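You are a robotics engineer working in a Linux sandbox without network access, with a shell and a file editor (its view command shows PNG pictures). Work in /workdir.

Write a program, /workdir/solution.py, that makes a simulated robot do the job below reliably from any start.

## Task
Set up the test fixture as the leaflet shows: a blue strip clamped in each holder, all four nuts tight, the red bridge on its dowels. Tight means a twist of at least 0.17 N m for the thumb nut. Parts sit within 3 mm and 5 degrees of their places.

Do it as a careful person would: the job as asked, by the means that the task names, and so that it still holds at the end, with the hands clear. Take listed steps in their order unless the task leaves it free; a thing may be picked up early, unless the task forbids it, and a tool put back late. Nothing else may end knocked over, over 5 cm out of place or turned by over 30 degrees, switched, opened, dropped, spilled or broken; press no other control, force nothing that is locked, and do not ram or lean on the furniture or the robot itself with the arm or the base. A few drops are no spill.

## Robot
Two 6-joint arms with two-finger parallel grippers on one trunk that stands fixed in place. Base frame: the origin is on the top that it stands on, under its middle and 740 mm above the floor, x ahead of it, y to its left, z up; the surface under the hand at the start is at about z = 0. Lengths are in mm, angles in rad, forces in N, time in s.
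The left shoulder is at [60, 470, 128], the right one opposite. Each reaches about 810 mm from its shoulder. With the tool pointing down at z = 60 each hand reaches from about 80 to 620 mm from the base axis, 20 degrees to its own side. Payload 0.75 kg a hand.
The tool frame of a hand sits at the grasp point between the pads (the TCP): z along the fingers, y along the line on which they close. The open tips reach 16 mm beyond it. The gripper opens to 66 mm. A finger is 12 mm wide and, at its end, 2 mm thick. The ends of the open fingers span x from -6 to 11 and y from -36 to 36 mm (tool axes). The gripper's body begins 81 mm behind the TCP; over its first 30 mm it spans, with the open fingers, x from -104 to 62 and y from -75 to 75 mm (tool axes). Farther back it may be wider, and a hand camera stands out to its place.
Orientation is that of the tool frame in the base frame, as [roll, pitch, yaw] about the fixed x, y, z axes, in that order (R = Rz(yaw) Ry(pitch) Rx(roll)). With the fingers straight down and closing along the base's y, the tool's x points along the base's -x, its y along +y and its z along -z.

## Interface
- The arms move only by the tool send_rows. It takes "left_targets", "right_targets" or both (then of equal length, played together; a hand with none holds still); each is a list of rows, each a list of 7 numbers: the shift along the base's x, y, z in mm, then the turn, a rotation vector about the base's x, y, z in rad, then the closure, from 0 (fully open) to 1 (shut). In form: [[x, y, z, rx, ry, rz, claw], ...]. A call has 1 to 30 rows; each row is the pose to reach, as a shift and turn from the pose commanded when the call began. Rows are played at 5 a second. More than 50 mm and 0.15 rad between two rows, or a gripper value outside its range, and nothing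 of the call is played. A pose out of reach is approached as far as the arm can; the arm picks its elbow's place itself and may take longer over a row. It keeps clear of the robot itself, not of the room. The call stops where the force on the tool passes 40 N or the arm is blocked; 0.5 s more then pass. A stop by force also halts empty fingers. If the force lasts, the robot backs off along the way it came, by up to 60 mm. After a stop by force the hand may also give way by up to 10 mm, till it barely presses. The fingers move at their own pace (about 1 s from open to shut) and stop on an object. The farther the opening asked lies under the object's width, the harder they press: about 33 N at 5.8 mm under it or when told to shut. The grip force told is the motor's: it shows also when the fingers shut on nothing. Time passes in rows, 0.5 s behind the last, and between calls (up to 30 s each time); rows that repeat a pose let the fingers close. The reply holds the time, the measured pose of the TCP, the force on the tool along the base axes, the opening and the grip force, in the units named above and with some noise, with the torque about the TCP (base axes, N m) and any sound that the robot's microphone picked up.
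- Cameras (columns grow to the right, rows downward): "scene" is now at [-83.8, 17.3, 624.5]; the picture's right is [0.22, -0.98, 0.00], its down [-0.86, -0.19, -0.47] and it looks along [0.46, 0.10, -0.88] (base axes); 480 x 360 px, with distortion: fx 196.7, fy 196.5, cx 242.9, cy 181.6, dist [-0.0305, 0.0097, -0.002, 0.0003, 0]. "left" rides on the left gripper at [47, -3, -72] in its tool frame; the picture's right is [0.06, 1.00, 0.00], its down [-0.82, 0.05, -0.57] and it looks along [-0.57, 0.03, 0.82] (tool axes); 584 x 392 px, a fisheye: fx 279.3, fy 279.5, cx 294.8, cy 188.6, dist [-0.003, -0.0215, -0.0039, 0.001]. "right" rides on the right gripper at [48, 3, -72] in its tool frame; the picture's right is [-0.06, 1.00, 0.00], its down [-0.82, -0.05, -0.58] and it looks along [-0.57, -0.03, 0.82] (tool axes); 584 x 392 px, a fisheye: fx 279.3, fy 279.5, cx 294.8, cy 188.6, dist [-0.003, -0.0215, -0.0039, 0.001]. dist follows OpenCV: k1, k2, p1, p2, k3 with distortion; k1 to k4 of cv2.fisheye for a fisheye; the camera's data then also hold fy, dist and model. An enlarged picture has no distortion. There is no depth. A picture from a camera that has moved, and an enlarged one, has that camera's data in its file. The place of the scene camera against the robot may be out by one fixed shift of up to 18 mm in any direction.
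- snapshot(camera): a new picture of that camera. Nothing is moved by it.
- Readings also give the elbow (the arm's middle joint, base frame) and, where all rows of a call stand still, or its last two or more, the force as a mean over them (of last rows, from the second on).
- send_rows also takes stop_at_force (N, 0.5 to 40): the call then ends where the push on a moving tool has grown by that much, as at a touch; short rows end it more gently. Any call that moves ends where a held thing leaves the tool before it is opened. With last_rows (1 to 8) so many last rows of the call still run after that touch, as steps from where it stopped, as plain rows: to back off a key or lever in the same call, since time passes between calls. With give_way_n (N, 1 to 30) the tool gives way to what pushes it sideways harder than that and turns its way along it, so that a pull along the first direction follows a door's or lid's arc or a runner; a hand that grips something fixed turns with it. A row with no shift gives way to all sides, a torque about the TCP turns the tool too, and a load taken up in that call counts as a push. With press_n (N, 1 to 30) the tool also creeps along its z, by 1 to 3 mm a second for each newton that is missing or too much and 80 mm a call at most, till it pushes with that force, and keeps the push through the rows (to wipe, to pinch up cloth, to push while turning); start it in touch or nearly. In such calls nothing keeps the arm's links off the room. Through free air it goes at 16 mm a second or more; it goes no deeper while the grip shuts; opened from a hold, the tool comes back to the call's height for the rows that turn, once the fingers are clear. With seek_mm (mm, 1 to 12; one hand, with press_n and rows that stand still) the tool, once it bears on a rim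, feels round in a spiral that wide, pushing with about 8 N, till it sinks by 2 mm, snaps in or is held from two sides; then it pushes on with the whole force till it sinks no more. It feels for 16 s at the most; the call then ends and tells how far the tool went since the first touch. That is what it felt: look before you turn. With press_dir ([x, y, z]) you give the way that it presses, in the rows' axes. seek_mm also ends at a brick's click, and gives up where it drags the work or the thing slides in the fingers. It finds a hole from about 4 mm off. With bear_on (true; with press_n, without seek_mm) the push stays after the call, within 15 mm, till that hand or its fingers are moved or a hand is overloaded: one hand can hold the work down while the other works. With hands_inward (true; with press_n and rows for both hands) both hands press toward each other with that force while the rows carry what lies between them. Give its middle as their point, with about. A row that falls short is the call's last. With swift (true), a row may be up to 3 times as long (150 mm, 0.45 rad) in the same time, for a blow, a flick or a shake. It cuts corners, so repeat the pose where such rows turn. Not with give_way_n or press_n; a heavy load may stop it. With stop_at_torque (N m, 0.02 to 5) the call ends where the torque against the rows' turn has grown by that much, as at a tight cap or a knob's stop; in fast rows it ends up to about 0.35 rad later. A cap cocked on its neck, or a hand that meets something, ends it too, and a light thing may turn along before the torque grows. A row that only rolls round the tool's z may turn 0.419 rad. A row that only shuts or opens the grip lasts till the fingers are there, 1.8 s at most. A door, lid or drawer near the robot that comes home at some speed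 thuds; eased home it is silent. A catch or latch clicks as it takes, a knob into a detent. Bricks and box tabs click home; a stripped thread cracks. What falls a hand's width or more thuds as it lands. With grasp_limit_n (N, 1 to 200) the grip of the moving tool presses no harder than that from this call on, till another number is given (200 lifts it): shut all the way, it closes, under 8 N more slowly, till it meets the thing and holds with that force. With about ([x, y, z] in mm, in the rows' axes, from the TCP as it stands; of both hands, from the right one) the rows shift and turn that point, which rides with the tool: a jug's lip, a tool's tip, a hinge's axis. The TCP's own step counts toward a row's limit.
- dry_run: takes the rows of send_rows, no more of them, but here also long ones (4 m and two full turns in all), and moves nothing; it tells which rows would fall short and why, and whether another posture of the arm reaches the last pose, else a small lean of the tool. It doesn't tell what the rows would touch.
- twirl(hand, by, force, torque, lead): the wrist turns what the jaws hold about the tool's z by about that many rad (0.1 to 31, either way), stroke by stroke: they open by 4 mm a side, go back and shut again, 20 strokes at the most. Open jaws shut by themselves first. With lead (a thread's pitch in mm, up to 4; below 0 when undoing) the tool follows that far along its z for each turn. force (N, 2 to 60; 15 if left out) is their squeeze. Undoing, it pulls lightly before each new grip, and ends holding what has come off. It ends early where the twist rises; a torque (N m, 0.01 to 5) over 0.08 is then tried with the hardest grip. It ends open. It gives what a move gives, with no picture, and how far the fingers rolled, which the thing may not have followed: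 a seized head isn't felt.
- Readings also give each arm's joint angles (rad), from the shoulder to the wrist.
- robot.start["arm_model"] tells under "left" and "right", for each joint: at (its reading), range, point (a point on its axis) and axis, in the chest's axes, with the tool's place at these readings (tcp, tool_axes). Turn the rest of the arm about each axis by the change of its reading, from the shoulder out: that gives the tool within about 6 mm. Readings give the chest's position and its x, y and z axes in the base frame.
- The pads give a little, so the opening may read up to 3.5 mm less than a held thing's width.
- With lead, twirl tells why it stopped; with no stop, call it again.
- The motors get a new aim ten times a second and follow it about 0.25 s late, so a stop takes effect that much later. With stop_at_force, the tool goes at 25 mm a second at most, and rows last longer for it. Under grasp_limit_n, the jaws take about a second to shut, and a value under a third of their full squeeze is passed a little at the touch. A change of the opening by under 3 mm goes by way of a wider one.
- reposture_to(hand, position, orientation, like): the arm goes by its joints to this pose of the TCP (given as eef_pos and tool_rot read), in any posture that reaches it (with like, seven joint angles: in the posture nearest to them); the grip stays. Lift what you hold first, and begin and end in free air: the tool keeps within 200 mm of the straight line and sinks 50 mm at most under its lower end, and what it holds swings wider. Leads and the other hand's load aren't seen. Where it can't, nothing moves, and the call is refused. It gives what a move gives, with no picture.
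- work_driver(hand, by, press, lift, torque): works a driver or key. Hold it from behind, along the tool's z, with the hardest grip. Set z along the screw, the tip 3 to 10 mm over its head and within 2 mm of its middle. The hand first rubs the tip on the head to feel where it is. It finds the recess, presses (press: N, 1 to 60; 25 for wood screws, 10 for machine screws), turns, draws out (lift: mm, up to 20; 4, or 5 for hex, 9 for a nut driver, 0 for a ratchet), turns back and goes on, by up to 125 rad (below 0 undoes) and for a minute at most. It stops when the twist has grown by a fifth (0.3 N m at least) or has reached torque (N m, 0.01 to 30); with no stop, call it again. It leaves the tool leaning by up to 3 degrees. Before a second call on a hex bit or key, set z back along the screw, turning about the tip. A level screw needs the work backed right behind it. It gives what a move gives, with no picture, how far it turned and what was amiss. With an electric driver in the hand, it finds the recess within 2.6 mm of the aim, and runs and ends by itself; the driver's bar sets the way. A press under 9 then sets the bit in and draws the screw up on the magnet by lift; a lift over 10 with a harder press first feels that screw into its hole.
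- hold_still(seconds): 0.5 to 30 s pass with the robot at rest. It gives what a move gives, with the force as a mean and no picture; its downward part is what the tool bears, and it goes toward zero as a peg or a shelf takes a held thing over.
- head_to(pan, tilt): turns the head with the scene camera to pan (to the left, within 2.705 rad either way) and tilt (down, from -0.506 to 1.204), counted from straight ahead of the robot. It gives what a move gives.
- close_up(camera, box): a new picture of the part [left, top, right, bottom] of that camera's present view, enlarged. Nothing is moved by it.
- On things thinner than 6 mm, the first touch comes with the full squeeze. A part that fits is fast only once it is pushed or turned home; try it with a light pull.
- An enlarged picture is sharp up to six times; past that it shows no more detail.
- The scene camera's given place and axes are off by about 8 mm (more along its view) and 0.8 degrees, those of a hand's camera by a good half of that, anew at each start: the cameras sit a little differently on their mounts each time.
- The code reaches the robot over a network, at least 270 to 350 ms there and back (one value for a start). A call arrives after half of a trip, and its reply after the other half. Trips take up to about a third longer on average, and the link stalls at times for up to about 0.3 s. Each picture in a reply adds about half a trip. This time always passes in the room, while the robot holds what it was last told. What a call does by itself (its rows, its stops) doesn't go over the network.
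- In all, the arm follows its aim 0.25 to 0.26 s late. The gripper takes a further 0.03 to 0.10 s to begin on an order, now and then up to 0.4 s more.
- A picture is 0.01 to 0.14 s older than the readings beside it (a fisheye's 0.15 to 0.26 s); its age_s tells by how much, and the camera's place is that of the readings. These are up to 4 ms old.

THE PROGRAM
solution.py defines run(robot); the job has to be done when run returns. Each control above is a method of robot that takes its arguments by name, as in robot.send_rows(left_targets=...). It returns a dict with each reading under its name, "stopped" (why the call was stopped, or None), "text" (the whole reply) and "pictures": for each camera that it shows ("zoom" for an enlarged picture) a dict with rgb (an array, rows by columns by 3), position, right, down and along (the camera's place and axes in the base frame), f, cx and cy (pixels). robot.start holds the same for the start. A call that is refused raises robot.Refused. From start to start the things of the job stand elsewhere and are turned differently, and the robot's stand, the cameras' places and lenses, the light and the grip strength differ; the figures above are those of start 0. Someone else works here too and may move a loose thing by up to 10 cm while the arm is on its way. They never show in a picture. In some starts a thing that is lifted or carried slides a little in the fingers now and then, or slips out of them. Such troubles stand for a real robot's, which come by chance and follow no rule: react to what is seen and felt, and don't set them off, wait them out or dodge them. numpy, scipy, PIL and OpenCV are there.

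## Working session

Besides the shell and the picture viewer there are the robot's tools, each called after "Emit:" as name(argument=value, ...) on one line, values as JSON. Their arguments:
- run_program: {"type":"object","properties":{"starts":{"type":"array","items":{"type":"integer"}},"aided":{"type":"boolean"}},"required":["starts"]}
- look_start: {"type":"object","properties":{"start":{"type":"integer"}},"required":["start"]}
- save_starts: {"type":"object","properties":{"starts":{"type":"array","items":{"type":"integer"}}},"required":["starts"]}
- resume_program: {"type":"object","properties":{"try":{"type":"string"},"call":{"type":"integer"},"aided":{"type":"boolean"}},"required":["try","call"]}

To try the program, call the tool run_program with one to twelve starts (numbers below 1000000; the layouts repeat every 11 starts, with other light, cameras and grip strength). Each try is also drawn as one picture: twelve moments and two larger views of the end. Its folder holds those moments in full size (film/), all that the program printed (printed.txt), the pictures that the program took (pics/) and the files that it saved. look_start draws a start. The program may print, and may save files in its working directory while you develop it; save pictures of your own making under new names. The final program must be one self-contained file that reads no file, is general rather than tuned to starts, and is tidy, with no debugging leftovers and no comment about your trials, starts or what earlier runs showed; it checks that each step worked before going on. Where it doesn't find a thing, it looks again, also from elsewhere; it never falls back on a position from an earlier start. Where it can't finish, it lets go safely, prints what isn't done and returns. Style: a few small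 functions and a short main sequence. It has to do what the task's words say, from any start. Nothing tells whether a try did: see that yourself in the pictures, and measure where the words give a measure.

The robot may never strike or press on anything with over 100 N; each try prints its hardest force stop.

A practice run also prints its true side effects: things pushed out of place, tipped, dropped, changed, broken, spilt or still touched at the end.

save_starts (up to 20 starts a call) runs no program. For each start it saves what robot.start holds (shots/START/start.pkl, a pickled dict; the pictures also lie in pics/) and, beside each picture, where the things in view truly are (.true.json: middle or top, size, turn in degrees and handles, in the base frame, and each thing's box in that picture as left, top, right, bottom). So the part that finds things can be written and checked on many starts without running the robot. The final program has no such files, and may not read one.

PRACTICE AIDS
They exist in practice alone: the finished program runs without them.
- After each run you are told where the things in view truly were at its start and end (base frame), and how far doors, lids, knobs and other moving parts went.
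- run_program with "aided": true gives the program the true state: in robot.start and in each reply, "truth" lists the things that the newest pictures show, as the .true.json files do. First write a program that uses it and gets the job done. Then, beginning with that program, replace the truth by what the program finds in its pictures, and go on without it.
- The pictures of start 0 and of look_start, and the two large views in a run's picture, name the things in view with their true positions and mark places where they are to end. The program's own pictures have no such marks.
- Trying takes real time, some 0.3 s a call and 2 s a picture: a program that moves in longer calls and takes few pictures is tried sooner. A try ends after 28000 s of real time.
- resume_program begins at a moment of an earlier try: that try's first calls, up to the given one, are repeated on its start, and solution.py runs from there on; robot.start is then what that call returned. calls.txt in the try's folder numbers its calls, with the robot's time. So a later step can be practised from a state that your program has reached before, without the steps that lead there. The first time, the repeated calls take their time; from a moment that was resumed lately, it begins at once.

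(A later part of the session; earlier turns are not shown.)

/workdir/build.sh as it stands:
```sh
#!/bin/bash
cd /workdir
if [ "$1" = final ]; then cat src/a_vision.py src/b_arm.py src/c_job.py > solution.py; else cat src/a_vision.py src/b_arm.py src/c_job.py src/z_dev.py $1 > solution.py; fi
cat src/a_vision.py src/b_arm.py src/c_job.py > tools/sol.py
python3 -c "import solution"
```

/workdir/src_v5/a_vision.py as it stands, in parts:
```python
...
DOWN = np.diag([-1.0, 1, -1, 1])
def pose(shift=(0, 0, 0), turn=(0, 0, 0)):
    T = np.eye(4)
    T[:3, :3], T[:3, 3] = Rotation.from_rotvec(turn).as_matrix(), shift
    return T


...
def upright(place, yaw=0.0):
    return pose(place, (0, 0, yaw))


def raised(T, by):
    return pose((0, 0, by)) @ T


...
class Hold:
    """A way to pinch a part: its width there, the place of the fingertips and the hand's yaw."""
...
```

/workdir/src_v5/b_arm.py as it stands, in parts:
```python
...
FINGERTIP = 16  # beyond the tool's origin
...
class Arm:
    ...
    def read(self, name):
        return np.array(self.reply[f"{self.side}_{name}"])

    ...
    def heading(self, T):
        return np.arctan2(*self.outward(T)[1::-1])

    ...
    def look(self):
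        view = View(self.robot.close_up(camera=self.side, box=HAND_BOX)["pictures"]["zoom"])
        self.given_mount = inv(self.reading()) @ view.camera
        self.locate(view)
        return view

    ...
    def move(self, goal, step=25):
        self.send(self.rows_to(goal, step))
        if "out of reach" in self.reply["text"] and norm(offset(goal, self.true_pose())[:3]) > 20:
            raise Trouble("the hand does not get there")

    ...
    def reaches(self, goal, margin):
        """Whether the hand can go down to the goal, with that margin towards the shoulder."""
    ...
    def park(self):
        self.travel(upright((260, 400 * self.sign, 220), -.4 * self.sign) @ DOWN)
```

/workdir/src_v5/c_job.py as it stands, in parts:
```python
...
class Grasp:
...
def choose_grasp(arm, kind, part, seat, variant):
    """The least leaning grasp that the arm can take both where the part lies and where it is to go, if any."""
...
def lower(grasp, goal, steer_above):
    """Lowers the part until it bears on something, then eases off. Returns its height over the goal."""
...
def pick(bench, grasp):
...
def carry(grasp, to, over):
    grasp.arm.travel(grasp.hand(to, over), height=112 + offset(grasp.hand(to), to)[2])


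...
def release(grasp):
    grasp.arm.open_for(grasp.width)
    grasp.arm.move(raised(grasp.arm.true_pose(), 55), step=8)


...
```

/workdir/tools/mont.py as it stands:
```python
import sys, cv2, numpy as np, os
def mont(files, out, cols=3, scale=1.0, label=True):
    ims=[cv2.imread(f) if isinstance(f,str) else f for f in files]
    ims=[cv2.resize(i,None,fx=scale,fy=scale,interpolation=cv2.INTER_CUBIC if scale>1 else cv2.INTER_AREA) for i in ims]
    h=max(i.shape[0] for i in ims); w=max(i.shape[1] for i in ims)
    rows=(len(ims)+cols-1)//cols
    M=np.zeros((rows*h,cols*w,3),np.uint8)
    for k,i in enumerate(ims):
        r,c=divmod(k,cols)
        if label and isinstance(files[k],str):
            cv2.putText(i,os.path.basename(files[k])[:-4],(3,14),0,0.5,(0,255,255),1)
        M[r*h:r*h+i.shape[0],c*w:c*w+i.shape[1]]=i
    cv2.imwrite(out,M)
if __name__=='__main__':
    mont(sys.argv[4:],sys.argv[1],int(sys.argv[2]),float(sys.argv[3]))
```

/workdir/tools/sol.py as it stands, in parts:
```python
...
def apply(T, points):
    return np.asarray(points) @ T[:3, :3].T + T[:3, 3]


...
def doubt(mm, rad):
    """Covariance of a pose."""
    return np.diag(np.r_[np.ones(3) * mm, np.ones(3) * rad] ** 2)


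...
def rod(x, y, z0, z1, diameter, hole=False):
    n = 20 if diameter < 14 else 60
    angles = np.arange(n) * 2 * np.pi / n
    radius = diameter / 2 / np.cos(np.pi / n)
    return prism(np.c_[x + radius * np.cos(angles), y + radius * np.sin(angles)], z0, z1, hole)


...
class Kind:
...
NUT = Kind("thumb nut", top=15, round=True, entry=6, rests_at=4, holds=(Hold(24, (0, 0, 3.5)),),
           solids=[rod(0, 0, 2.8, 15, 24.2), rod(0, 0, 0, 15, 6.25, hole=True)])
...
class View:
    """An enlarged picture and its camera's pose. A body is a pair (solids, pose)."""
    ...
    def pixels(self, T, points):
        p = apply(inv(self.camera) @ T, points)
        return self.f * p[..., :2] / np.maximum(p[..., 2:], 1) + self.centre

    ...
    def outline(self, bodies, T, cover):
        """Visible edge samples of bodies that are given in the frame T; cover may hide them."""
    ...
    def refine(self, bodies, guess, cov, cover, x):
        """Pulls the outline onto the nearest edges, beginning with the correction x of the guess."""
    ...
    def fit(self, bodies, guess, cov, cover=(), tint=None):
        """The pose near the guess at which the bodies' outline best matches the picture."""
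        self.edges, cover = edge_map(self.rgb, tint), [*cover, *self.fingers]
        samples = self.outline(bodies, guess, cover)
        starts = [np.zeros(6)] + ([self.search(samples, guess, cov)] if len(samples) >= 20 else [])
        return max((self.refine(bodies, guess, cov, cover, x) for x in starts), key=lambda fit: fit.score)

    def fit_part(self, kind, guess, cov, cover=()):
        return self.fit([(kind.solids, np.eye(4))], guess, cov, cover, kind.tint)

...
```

View /workdir/tmp/lay.png

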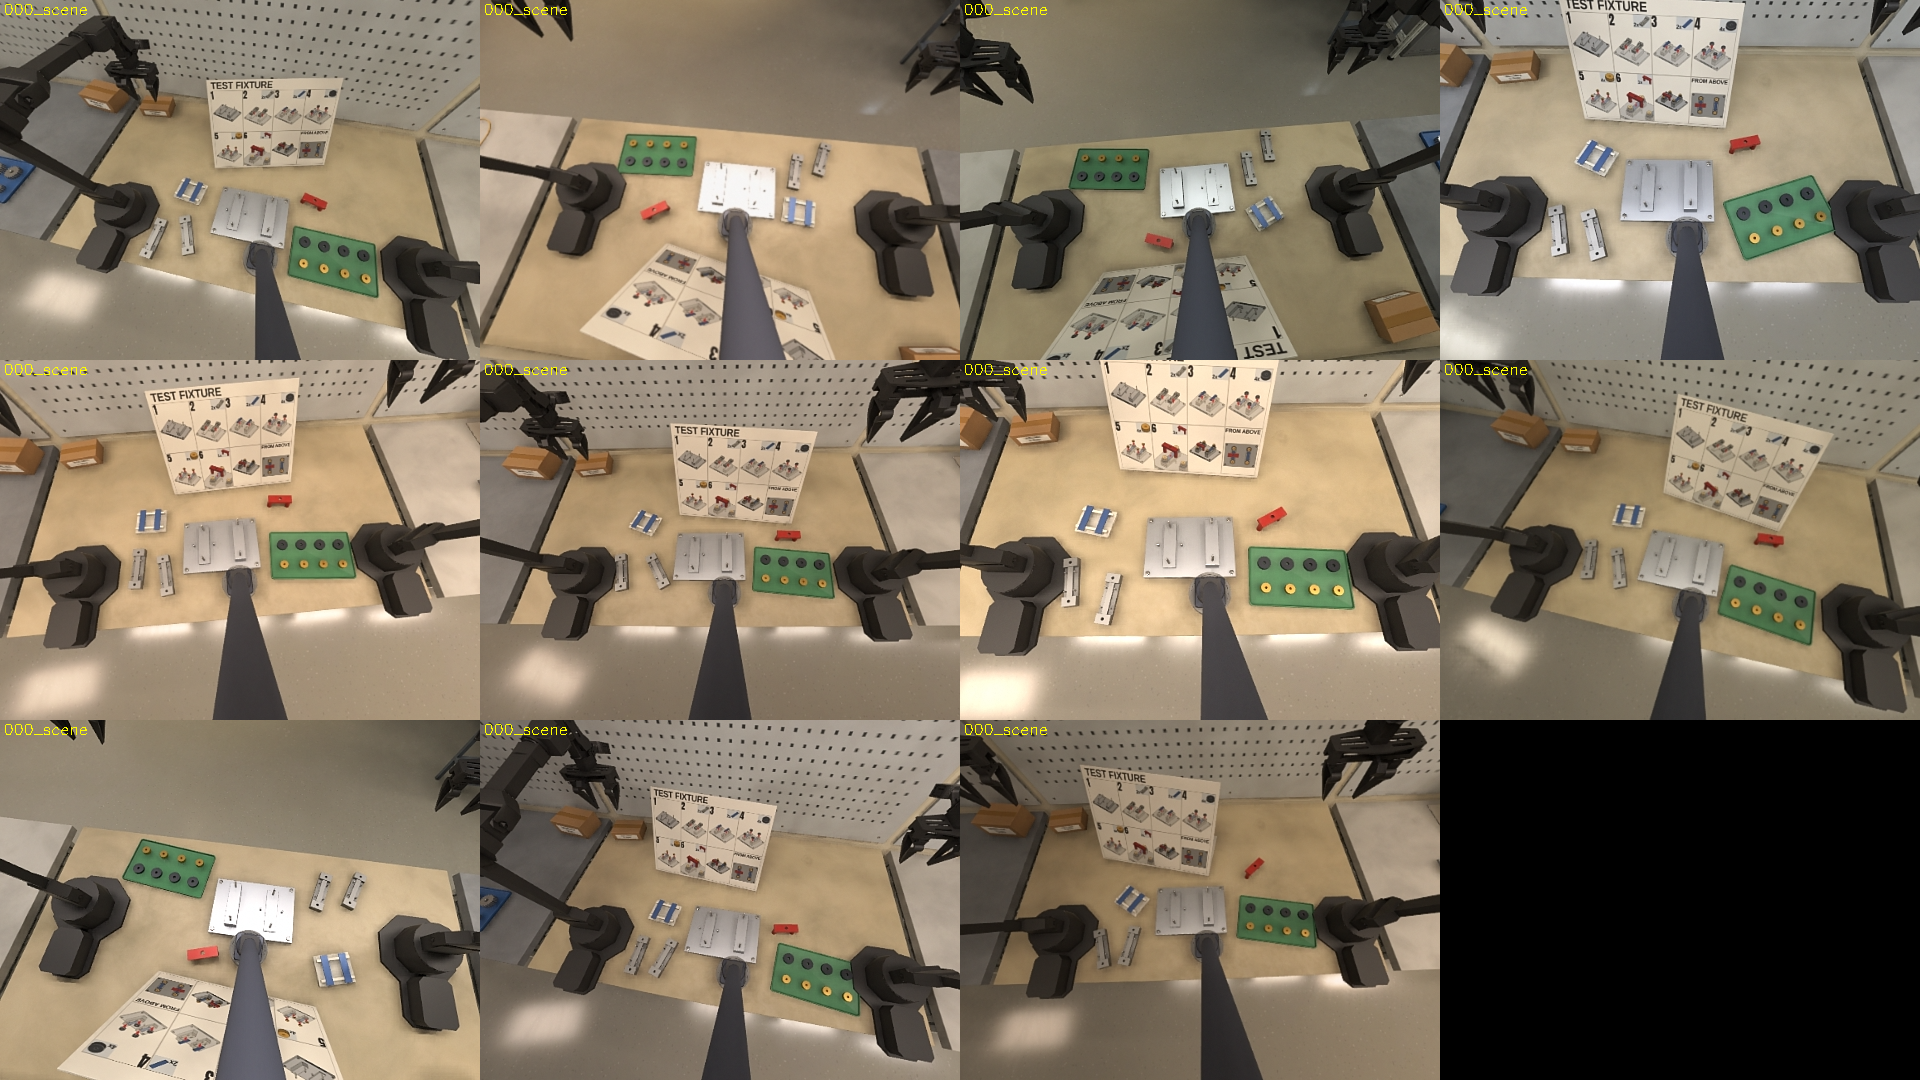

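```bash
cd /workdir && nproc && cat > tools/nutset.py <<'E'
"""collects the pictures in which nuts were found"""
import pickle,glob,sys,numpy as np
out=[]
for f in sorted(glob.glob('runs/01[4-9]_*/log.pkl')):
    try: D=pickle.load(open(f,'rb'))
    except Exception as e: print(f,e); continue
    pics={e['n']:e for e in D['log'] if e['call']=='close_up'}
    for e in D['log']:
        if e['call']=='fit' and e['name']=='thumb nut' and e['who']=='find' and e['fit']['score']>.5 and e['n'] in pics:
            p=pics[e['n']]
            out.append(dict(run=f[5:-8],n=e['n'],cam=p['args']['camera'],pic=p['reply']['pictures']['zoom'],camera=e['camera'],guess=e['guess'],cov=e['cov'],pose=e['fit']['pose'],score=e['fit']['score']))
pickle.dump(out,open('tmp/nutset.pkl','wb')); print(len(out))
E
python3 tools/nutset.py
cat > exp/flip1.py <<'E'
import os; os.environ['OMP_NUM_THREADS']='1'; os.environ['OPENBLAS_NUM_THREADS']='1'
import sys,pickle,time; sys.path.insert(0,'tools')
from sol import *
cv2.setNumThreads(1)
from multiprocessing import Pool
UP=Kind("up",top=12,round=True,solids=[rod(0,0,0,12,24.2),rod(0,0,12,15,14),rod(0,0,0,15,6.25,hole=True)])
S=pickle.load(open('tmp/nutset.pkl','rb'))
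def target(s):
    if s['cam']=='scene': return False
    p=apply(inv(s['camera']),s['pose'][:3,3]); u=p[:2]/p[2]
    return abs(u[0])<.12 and -.15<u[1]<.3 and p[2]<200
S=[s for s in S if target(s)]
def f(i):
    s=S[i]; v=View(s['pic']); v.camera=s['camera']
    t=time.process_time()
    a=v.fit_part(NUT,s['guess'],s['cov']); b=v.fit_part(UP,s['guess'],s['cov'])
    c=v.fit_part(UP,s['guess'],s['cov']+doubt(0,(.1,.1,0)))
    return s['run'],s['n'],a.score,b.score,c.score,(time.process_time()-t)/3
with Pool() as p: R=p.map(f,range(len(S)))
R.sort(key=lambda r:r[2]-r[3])
print(len(R))
for r in R[:30]: print(r[0],r[1],np.round(r[2:],2))
print(np.percentile([r[2]-r[3] for r in R],[5,25,50,75,95]))
E
time python3 exp/flip1.py
```

```text
2
1229
1
016_start53 671 [0.91 0.64 0.65 0.24]
[0.26609555 0.26609555 0.26609555 0.26609555 0.26609555]
real	0m1.588s
user	0m1.029s
sys	0m0.451s
```

```bash
cd /workdir && python3 - <<'E'
import re
s=open('exp/flip1.py').read()
s=s.replace("u=p[:2]/p[2]\n    return abs(u[0])<.12 and -.15<u[1]<.3 and p[2]<200","u=p[:2]/p[2]*s['pic']['f']+(s['pic']['cx'],s['pic']['cy'])\n    return abs(u[0]-295)<50 and 250<u[1]<380 and p[2]<200")
open('exp/flip1.py','w').write(s)
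E
time python3 exp/flip1.py
```

```text
470
014_start30 628 [0.64 0.67 0.67 0.22]
014_start30 626 [0.74 0.74 0.74 0.2 ]
014_start30 729 [0.68 0.68 0.68 0.2 ]
014_start31 600 [0.74 0.72 0.73 0.21]
014_start31 671 [0.72 0.7  0.7  0.2 ]
014_start30 727 [0.79 0.78 0.78 0.22]
014_start31 1046 [0.72 0.7  0.7  0.24]
014_start31 530 [0.73 0.71 0.71 0.22]
014_start31 984 [0.72 0.69 0.69 0.2 ]
014_start31 932 [0.72 0.69 0.69 0.22]
014_start31 874 [0.73 0.69 0.69 0.23]
019_start31 639 [0.72 0.67 0.82 0.21]
019_start31 641 [0.59 0.47 0.65 0.22]
019_start71 547 [0.74 0.58 0.65 0.21]
016_start48 499 [0.81 0.63 0.64 0.21]
014_start30 609 [0.57 0.39 0.39 0.22]
019_start72 552 [0.75 0.56 0.57 0.21]
016_start49 556 [0.8  0.61 0.69 0.22]
019_start70 494 [0.81 0.62 0.69 0.22]
018_start59 526 [0.79 0.6  0.62 0.23]
014_start30 607 [0.64 0.45 0.47 0.22]
018_start58 489 [0.82 0.62 0.71 0.21]
015_start26 494 [0.82 0.62 0.63 0.22]
015_start35 498 [0.79 0.59 0.6  0.2 ]
019_start74 521 [0.79 0.58 0.59 0.2 ]
018_start67 416 [0.82 0.61 0.64 0.22]
015_start38 549 [0.82 0.61 0.72 0.22]
016_start45 370 [0.83 0.61 0.69 0.21]
016_start52 403 [0.79 0.58 0.66 0.22]
019_start74 502 [0.77 0.56 0.61 0.23]
[0.20470409 0.24656478 0.28779306 0.32245659 0.35563608]
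real	2m36.040s
user	4m37.961s
sys	0m28.618s
```

```bash
cd /workdir && cat > exp/flip2.py <<'E'
import sys,pickle,time; sys.path.insert(0,'tools')
from sol import *
from mont import mont
UP=Kind("up",top=12,round=True,solids=[rod(0,0,0,12,24.2),rod(0,0,12,15,14),rod(0,0,0,15,6.25,hole=True)])
S=pickle.load(open('tmp/nutset.pkl','rb'))
def target(s):
    if s['cam']=='scene': return False
    p=apply(inv(s['camera']),s['pose'][:3,3]); u=p[:2]/p[2]*s['pic']['f']+(s['pic']['cx'],s['pic']['cy'])
    return abs(u[0]-295)<50 and 250<u[1]<380 and p[2]<200
want=[('014_start30',628),('014_start30',626),('014_start30',729),('014_start30',727),('014_start31',600),('014_start31',671),('014_start31',530),('014_start31',874),('019_start31',639),('019_start31',641),('019_start71',547),('014_start30',609)]
ims=[];keep=[]
for w in want:
    s=next(s for s in S if (s['run'],s['n'])==w and target(s)); keep.append(s)
    v=View(s['pic']); v.camera=s['camera']
    c=v.fit_part(UP,s['guess'],s['cov']+doubt(0,(.1,.1,0)))
    u=v.pixels(c.pose,[(0,0,8)])[0].astype(int)
    im=cv2.resize(v.rgb[u[1]-50:u[1]+50,u[0]-50:u[0]+50,::-1],None,fx=3,fy=3,interpolation=cv2.INTER_CUBIC); im2=im.copy()
    for q in np.round((v.pixels(c.pose,v.outline([(UP.solids,np.eye(4))],c.pose,[])[:,:3])-u+50.5)*3-.5).astype(int): cv2.circle(im2,tuple(map(int,q)),1,(255,0,0),-1)
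    cv2.putText(im,f'{w} {c.score:.2f}',(3,14),0,.5,(0,255,255),1); ims+=[im,im2]
pickle.dump(keep[:10],open('tmp/upset.pkl','wb'))
mont(ims,'tmp/n2.png',6)
E
python3 exp/flip2.py
```

```text
(no output)
```

View /workdir/tmp/n2.png

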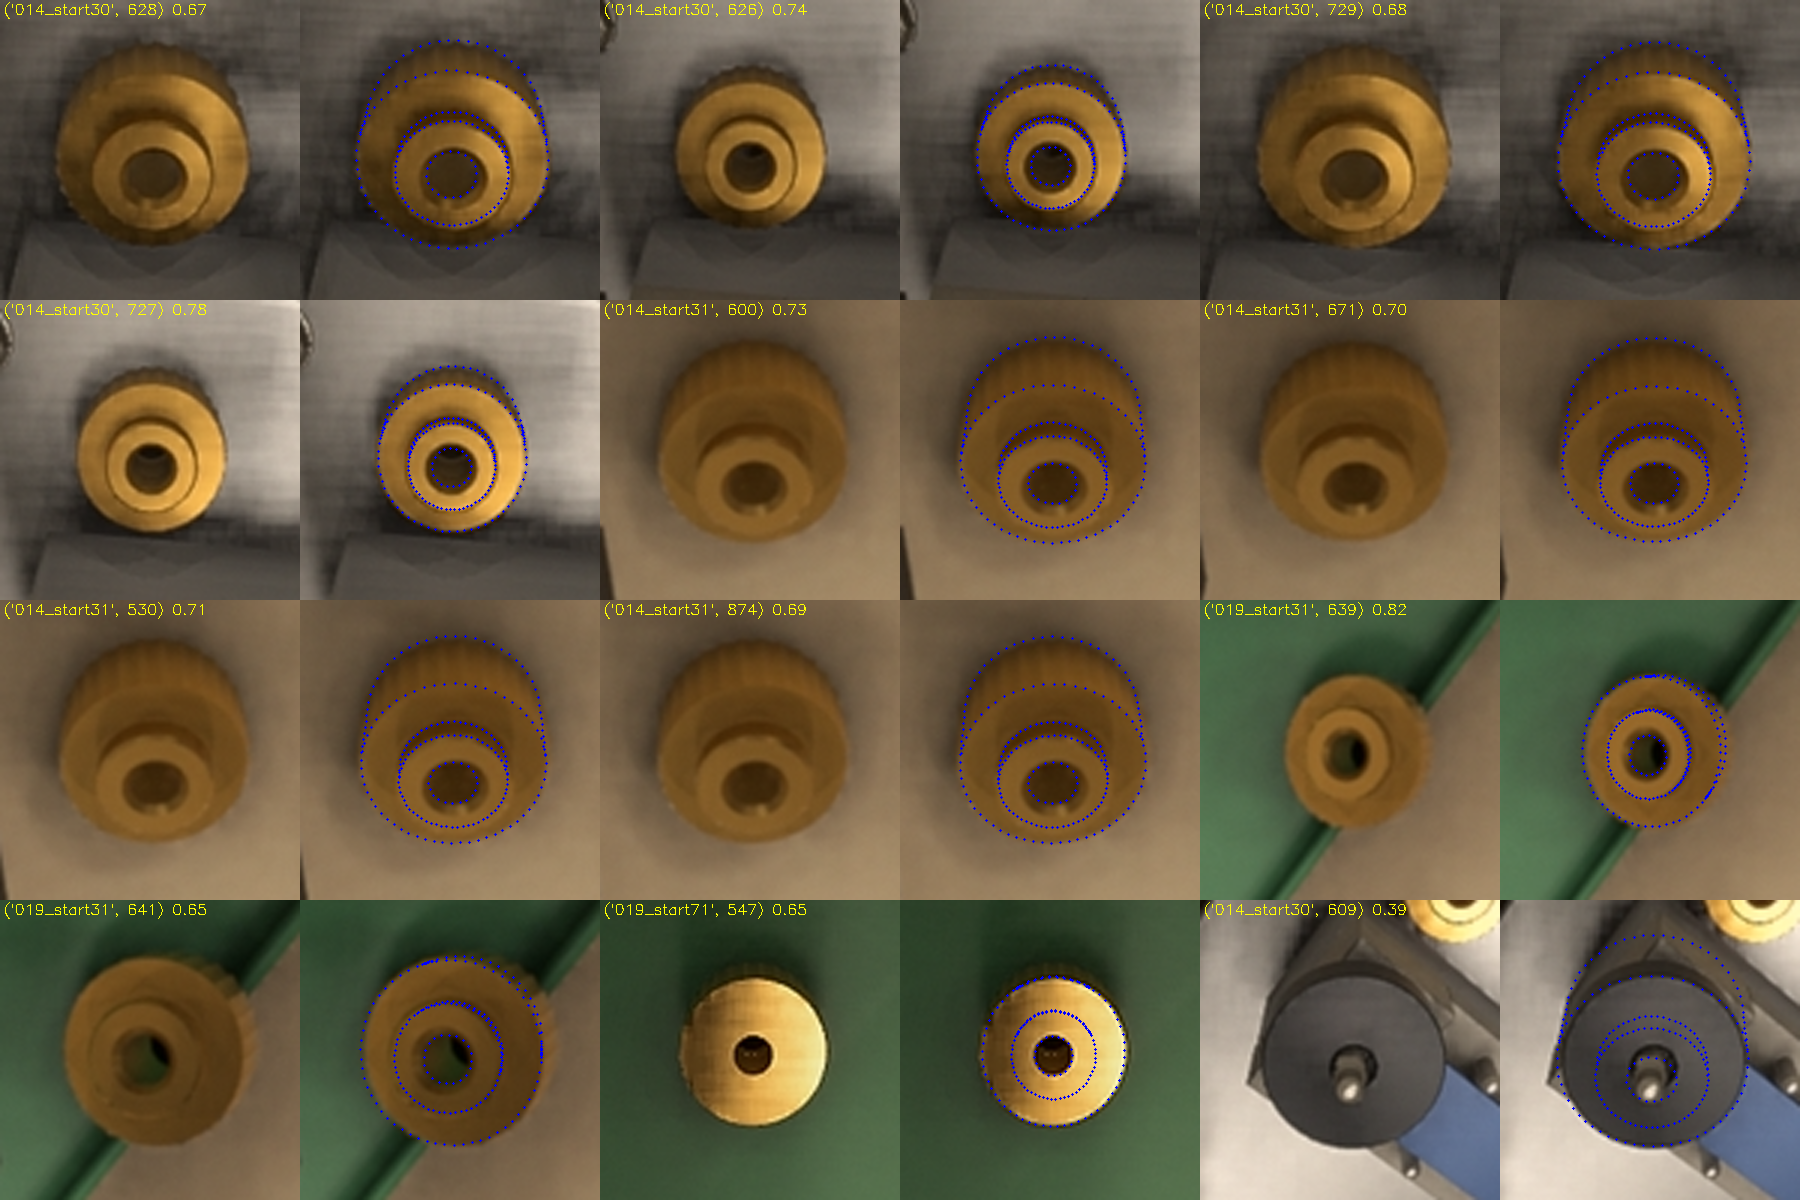

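```bash
cd /workdir && cat > exp/flip3.py <<'E'
import sys,pickle,time; sys.path.insert(0,'tools')
from sol import *
S=pickle.load(open('tmp/upset.pkl','rb'))
S=[S[i] for i in (0,1,3,4,8,9)]
def model(h,b,d,z0,top): return [rod(0,0,z0,h,24.2),rod(0,0,h,top,b),rod(0,0,0,top,d,hole=True)]
x=np.array([11,14,7.6,0,15.])
V=[];P=[]
for s in S:
    v=View(s['pic']); v.camera=s['camera']; V.append(v)
    P.append(v.fit([(model(*x),np.eye(4))],s['guess'],s['cov']+doubt(0,(.1,.1,0))).pose)
def sc(x):
    m=model(*x); return [v.refine([(m,np.eye(4))],p,doubt(3,.05),[],np.zeros(6)).score for v,p in zip(V,P)]
best=np.mean(sc(x)); print(x,best)
for st in (.6,.3,.15):
    for _ in range(2):
      for i in range(4):
        for s in (1,-1):
            y=x.copy(); y[i]+=s*st; m=np.mean(sc(y))
            if m>best: best,x=m,y; break
    print(x,best,np.round(sc(x),2))
E
python3 exp/flip3.py
```

```text
[11.  14.   7.6  0.  15. ] 0.7605286724994564
[11.  13.4  7.6  0.6 15. ] 0.7653165578971416 [0.68 0.79 0.83 0.74 0.85 0.71]
[11.  13.7  7.9  0.9 15. ] 0.7718200687651525 [0.7  0.8  0.83 0.75 0.85 0.7 ]
[11.15 13.85  7.9   1.2  15.  ] 0.7736054746186887 [0.71 0.8  0.83 0.76 0.85 0.7 ]
```

```bash
cd /workdir && grep -A12 "install clamp disc" runs/019_start31/printed.txt | grep "fit find" | head -8 | cut -c1-150; grep "fit find bridge" runs/018_start31/printed.txt | head -2;  cat > exp/tumble1.py <<'E'
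UPTURNED = Kind("upturned nut", top=11, round=True, holds=(Hold(24, (0, 0, 2.5)),), solids=[rod(0,0,1,11,24.2), rod(0,0,11,15,14), rod(0,0,0,15,7.8,hole=True)])
arm = bench.arms[0]
def truth():
    r = robot.snapshot(camera="right")
    print("TRUTH", [(t["centre"], t["tilt"], t["yaw"]) for t in r.get("truth", []) if t["name"] == "thumb nut"])
def hand(z, lean):
    return pose((0, 0, z + 4 * abs(lean)), (0, lean, 0)) @ DOWN @ pose((-3, 0, -FINGERTIP))
for place in ((75,-150,4),(75,-210,4),(70,-270,4),(65,-330,4),(250,-330,0),(180,-280,0),(0,-170,4),(0,-230,4)):
    T = upright(place)
    for dy in (0, 1, 1.57, 2.2, -.8, -1.57):
        S = upright(place, arm.heading(T) + arm.sign * dy)
        print("REACH", place, dy, [int(arm.reaches(S @ hand(3, lean), 0)) for lean in (.55, -.55, -.7)])
E
python3 tools/resume.py 019_start31 630 exp/tumble1.py; sed -n 625,633p runs/019_start31/calls.txt
```

```text
      fit find clamp disc score 0.74 size 159 d [-0.53  0.8   2.63 -0.09 -0.09  0.  ] at [  72.47 -175.2     6.63]
      fit find clamp disc score 0.70 size 161 d [ 0.01 -0.02 -0.07 -0.02 -0.03  0.01] at [  60.01 -296.02    3.93]
      fit find clamp disc score 0.71 size 159 d [-0.7   0.51  1.16 -0.07 -0.06 -0.  ] at [  66.3  -235.49    5.16]
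      fit find clamp disc score 0.58 size 163 d [ 0.26 -1.03 -0.28  0.01 -0.02  0.01] at [  53.26 -356.03    3.72]
      fit find clamp disc score 0.37 size 167 d [ 0.09 -0.72 -0.97 -0.03 -0.03 -0.  ] at [   0.09 -226.72    3.03]
      fit find clamp disc score 0.32 size 169 d [ 0.41 -0.33  0.04 -0.05 -0.02  0.  ] at [  -6.59 -286.33    4.04]
      fit find clamp disc score 0.85 size 328 d [ 0.47 -0.35 -0.3  -0.16 -0.25  0.04] at [  65.78 -235.84    4.87]
      fit find clamp disc score 0.92 size 240 d [ 0.1   0.12 -3.28 -0.03  0.03  0.  ] at [  58.41 -295.38    1.88]
      fit find bridge score 0.88 size 343 d [ 3.18 -2.07 -4.75 -0.01 -0.45  1.18] at [ 165.18 -158.07   -4.75]
      fit find bridge score 0.37 size 346 d [ 0.97 -0.3  -0.95  0.   -0.15  1.  ] at [ 166.97 -180.3    -0.95]
625 985.6 s send_rows
626 987.2 s send_rows
627 988.4 s send_rows
628 990.9 s send_rows
629 992.7 s send_rows
630 995.1 s send_rows
631 998.5 s send_rows
632 998.8 s close_up
633 999.3 s close_up
```

```bash
cd /workdir && cat >> exp/tumble1.py <<'E'
truth()
spot = upright((66, -236, 4)); nut = upright((-45.5, -308, 4))
g = choose_grasp(arm, UPTURNED, nut, spot, 0)
pick(bench, g); carry(g, g.seat, 20); lower(g, g.seat, np.inf); release(g); truth()
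S = next(S for S in (upright(spot[:3, 3], arm.heading(spot) + arm.sign * dy) for dy in (0, -.8, 2.2, 1, 1.57)) if all(arm.reaches(S @ hand(3, lean), 0) for lean in (.55, -.65)))
g = Grasp(arm, UPTURNED, 24, inv(hand(2.5, .55)), S, S @ pose((0, 0, 12), (0, -1.2, 0)) @ pose((0, 0, -6)))
pick(bench, g); arm.move(g.hand(g.source, 25), step=8); arm.move(g.hand(g.seat, 25), step=8); truth(); lower(g, g.seat, np.inf); truth(); release(g); truth()
for over in (70, 30):
    for lean in (0, .55):
        arm.move(raised(S @ hand(6, lean), over)); v = arm.look(); v.fit_part(NUT, S, doubt(2, .03))
for yaw in (.7, -.7):
    arm.move(raised(S @ upright((0, 0, 0), yaw) @ hand(6, 0), 70)); v = arm.look(); v.fit_part(NUT, S, doubt(2, .03))
arm.park()
bench.look((120, -250), 210).fit_part(NUT, S, doubt(2, .03))
bench.look(S[:2, 3], 100).fit_part(NUT, S, doubt(2, .03))
E
python3 tools/resume.py 019_start31 630 exp/tumble1.py
```

```text
(no output)
```

Emit:
resume_program(try="019_start31", call=630, aided=true)

```text
start 31: the program ran to its end; ended at 1045 s after 151 calls; force stops 0; side effects: none; picture: runs/020_start31/film.png
truly, at the start (base frame, mm): strip holder middle [15.0, 227.0, 11.0], turned -105.0 degrees; test strip middle [174.0, 298.0, 21.0], turned -97.0 degrees; clamp disc middle [78.0, -170.0, 9.0], turned -97.0 degrees; clamp disc middle [71.0, -230.0, 9.0], turned -97.0 degrees; strip holder middle [9.0, 316.0, 11.0], turned -93.0 degrees; test strip middle [168.0, 248.0, 21.0], turned -97.0 degrees; clamp disc middle [64.0, -289.0, 9.0], turned -97.0 degrees; clamp disc middle [57.0, -349.0, 9.0], turned -97.0 degrees; shadow bridge middle [167.0, -151.0, 23.0], turned -81.0 degrees; thumb nut middle [13.0, -162.0, 12.0], turned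 -97.0 degrees; thumb nut middle [6.0, -222.0, 12.0], turned -97.0 degrees; thumb nut middle [-1.0, -282.0, 12.0], turned -97.0 degrees; thumb nut middle [-9.0, -341.0, 12.0], turned -97.0 degrees; strip carton middle [540.0, 560.0, 23.0], turned -83.0 degrees; leaflet middle [430.0, 155.0, 133.0], turned -95.0 degrees; strip rest middle [171.0, 273.0, 10.0], turned -97.0 degrees
truly, at the end (base frame, mm): strip holder middle [130.0, -8.0, 55.0], turned -90.0 degrees; test strip middle [130.0, 103.0, 40.0], turned -90.0 degrees; clamp disc middle [180.0, 103.0, 46.0], turned -107.0 degrees; clamp disc middle [80.0, 103.0, 46.0], turned -97.0 degrees; strip holder middle [130.0, 103.0, 33.0], turned -90.0 degrees; test strip middle [130.0, -8.0, 62.0], turned 90.0 degrees; clamp disc middle [180.0, -9.0, 68.0], turned -112.0 degrees; clamp disc middle [80.0, -9.0, 68.0], turned -107.0 degrees; shadow bridge middle [167.0, -151.0, 23.0], turned -81.0 degrees; thumb nut middle [180.0, 102.0, 64.0], turned -120.0 degrees; thumb nut middle [80.0, 102.0, 64.0], turned -108.0 degrees; thumb nut middle [-40.0, -302.0, 15.0], turned -48.0 degrees; thumb nut middle [-9.0, -341.0, 12.0], turned -97.0 degrees; clamp tray middle [36.0, -256.0, 5.0], turned -97.0 degrees; strip rest middle [171.0, 272.0, 10.0], turned -97.0 degrees; leaflet middle [430.0, 155.0, 133.0], turned -95.0 degrees
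```

```bash
cd /workdir; grep -v " dry " runs/020_start31/printed.txt | cut -c1-200
```

```text
REACH (75, -150, 4) 0 [1, 1, 0]
REACH (75, -150, 4) 1 [1, 1, 1]
REACH (75, -150, 4) 1.57 [1, 1, 1]
REACH (75, -150, 4) 2.2 [1, 1, 1]
REACH (75, -150, 4) -0.8 [0, 1, 1]
REACH (75, -150, 4) -1.57 [1, 1, 1]
REACH (75, -210, 4) 0 [1, 1, 0]
REACH (75, -210, 4) 1 [1, 1, 1]
REACH (75, -210, 4) 1.57 [1, 1, 1]
REACH (75, -210, 4) 2.2 [1, 1, 1]
REACH (75, -210, 4) -0.8 [1, 1, 1]
REACH (75, -210, 4) -1.57 [1, 1, 1]
REACH (70, -270, 4) 0 [1, 0, 0]
REACH (70, -270, 4) 1 [1, 0, 0]
REACH (70, -270, 4) 1.57 [1, 1, 1]
REACH (70, -270, 4) 2.2 [1, 1, 1]
REACH (70, -270, 4) -0.8 [1, 1, 0]
REACH (70, -270, 4) -1.57 [1, 1, 1]
REACH (65, -330, 4) 0 [1, 0, 0]
REACH (65, -330, 4) 1 [1, 0, 0]
REACH (65, -330, 4) 1.57 [0, 0, 0]
REACH (65, -330, 4) 2.2 [0, 1, 1]
REACH (65, -330, 4) -0.8 [1, 0, 0]
REACH (65, -330, 4) -1.57 [0, 0, 0]
REACH (250, -330, 0) 0 [1, 0, 0]
REACH (250, -330, 0) 1 [1, 1, 1]
REACH (250, -330, 0) 1.57 [1, 1, 1]
REACH (250, -330, 0) 2.2 [0, 0, 0]
REACH (250, -330, 0) -0.8 [1, 1, 1]
REACH (250, -330, 0) -1.57 [1, 1, 1]
REACH (180, -280, 0) 0 [1, 1, 1]
REACH (180, -280, 0) 1 [1, 1, 1]
REACH (180, -280, 0) 1.57 [1, 1, 1]
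REACH (180, -280, 0) 2.2 [1, 1, 1]
REACH (180, -280, 0) -0.8 [1, 1, 1]
REACH (180, -280, 0) -1.57 [1, 1, 1]
REACH (0, -170, 4) 0 [0, 1, 0]
REACH (0, -170, 4) 1 [1, 1, 1]
REACH (0, -170, 4) 1.57 [1, 1, 1]
REACH (0, -170, 4) 2.2 [1, 1, 1]
REACH (0, -170, 4) -0.8 [1, 1, 1]
REACH (0, -170, 4) -1.57 [1, 1, 1]
REACH (0, -230, 4) 0 [1, 1, 0]
REACH (0, -230, 4) 1 [1, 1, 1]
REACH (0, -230, 4) 1.57 [1, 1, 1]
REACH (0, -230, 4) 2.2 [1, 1, 1]
REACH (0, -230, 4) -0.8 [1, 1, 1]
REACH (0, -230, 4) -1.57 [1, 1, 1]
  #145 snapshot right
TRUTH [([180.0, 102.0, 64.0], 0, -120.0), ([80.0, 102.0, 64.0], 0, -108.0), ([-40.0, -302.0, 15.0], 159, -48.0), ([-9.0, -341.0, 12.0], 0, -97.0)]
  #146 t1041 grip r [0. 0. 0.] -> [  -9.5 -279.9  176.4] [  0.2  -1.1 109.9] F [-0.7, 0.7, -0.4] 0.0 gap 38.2 
  #149 t1043 move r [-36.8 -25.7 -46.3] -> [ -47.8 -303.3  134.6] [ -0.   -0.6 122.9] F [-0.4, 0.4, 4.6] 0.0 gap 38.2 
  #150 t1045 move r [  0.9  -2.4 -41.9] -> [ -46.6 -306.8   92.7] [  0.1  -0.2 123.2] F [0.4, 0.6, 6.0] 0.02 gap 38.2 
  #151 close_up right
Traceback (most recent call last):
  File "solution.py", line 1045, in run
    _run(_Spy(robot))
    ~~~~^^^^^^^^^^^^^
  File "solution.py", line 1077, in _run
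    pick(bench, g); carry(g, g.seat, 20); lower(g, g.seat, np.inf); release(g); truth()
    ~~~~^^^^^^^^^^
  File "solution.py", line 783, in pick
    part = next((T for T in sightings if apart(T, grasp.source) < 25), None)
  File "solution.py", line 783, in <genexpr>
    part = next((T for T in sightings if apart(T, grasp.source) < 25), None)
                            ^^^^^^^^^
  File "solution.py", line 782, in <genexpr>
    for T in bench.find(view, kind, raised(grasp.source, up)[:3, 3], 100, tilt))
             ~~~~~~~~~~^^^^^^^^^^^^^^^^^^^^^^^^^^^^^^^^^^^^^^^^^^^^^^^^^^^^^^^^
  File "solution.py", line 599, in find
    found, known = [], [*known, *self.built[kind]]
                                 ~~~~~~~~~~^^^^^^
KeyError: Kind(name='upturned nut', solids=[<<run_path>.Solid object at 0x7f5160ce9650>, <<run_path>.Solid object at 0x7f517009c5d0>, <<run_path>.Solid object at 0x7f5160ce89d0>], top=11, holds=(Hold(
END 151 calls 4.970940348 s cpu
                                                                                                                                                                                                        
```

```bash
cd /workdir && python3 - <<'E'
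s=open('exp/tumble1.py').read()
a=s.index('for place in'); b=s.index('truth()\nspot')
s=s[:a]+'bench.built[UPTURNED] = []\n'+s[b:]
s=s.replace("for dy in (0, -.8, 2.2, 1, 1.57))","for dy in (2.2, -.8, 1.57))")
open('exp/tumble1.py','w').write(s)
E
python3 tools/resume.py 019_start31 630 exp/tumble1.py
```

```text
(no output)
```

Emit:
resume_program(try="019_start31", call=630, aided=true)

```text
start 31: the program ran to its end; ended at 1110 s after 80 calls; force stops 0; side effects: none; picture: runs/021_start31/film.png
truly, at the start (base frame, mm): strip holder middle [15.0, 227.0, 11.0], turned -105.0 degrees; test strip middle [174.0, 298.0, 21.0], turned -97.0 degrees; clamp disc middle [78.0, -170.0, 9.0], turned -97.0 degrees; clamp disc middle [71.0, -230.0, 9.0], turned -97.0 degrees; strip holder middle [9.0, 316.0, 11.0], turned -93.0 degrees; test strip middle [168.0, 248.0, 21.0], turned -97.0 degrees; clamp disc middle [64.0, -289.0, 9.0], turned -97.0 degrees; clamp disc middle [57.0, -349.0, 9.0], turned -97.0 degrees; shadow bridge middle [167.0, -151.0, 23.0], turned -81.0 degrees; thumb nut middle [13.0, -162.0, 12.0], turned -97.0 degrees; thumb nut middle [6.0, -222.0, 12.0], turned -97.0 degrees; thumb nut middle [-1.0, -282.0, 12.0], turned -97.0 degrees; thumb nut middle [-9.0, -341.0, 12.0], turned -97.0 degrees; strip carton middle [540.0, 560.0, 23.0], turned -83.0 degrees; leaflet middle [430.0, 155.0, 133.0], turned -95.0 degrees; strip rest middle [171.0, 273.0, 10.0], turned -97.0 degrees
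truly, at the end (base frame, mm): strip holder middle [130.0, -8.0, 55.0], turned -90.0 degrees; test strip middle [130.0, 103.0, 40.0], turned -90.0 degrees; clamp disc middle [180.0, 103.0, 46.0], turned -107.0 degrees; clamp disc middle [80.0, 103.0, 46.0], turned -97.0 degrees; strip holder middle [130.0, 103.0, 33.0], turned -90.0 degrees; test strip middle [130.0, -8.0, 62.0], turned 90.0 degrees; clamp disc middle [180.0, -9.0, 68.0], turned -112.0 degrees; clamp disc middle [80.0, -9.0, 68.0], turned -107.0 degrees; shadow bridge middle [167.0, -151.0, 23.0], turned -81.0 degrees; thumb nut middle [180.0, 102.0, 64.0], turned -120.0 degrees; thumb nut middle [80.0, 102.0, 64.0], turned -108.0 degrees; thumb nut middle [70.0, -223.0, 17.0], turned -126.0 degrees; thumb nut middle [-8.0, -341.0, 12.0], turned -97.0 degrees; strip rest middle [171.0, 272.0, 10.0], turned -97.0 degrees; leaflet middle [430.0, 155.0, 133.0], turned -95.0 degrees; clamp tray middle [36.0, -256.0, 5.0], turned -97.0 degrees
```

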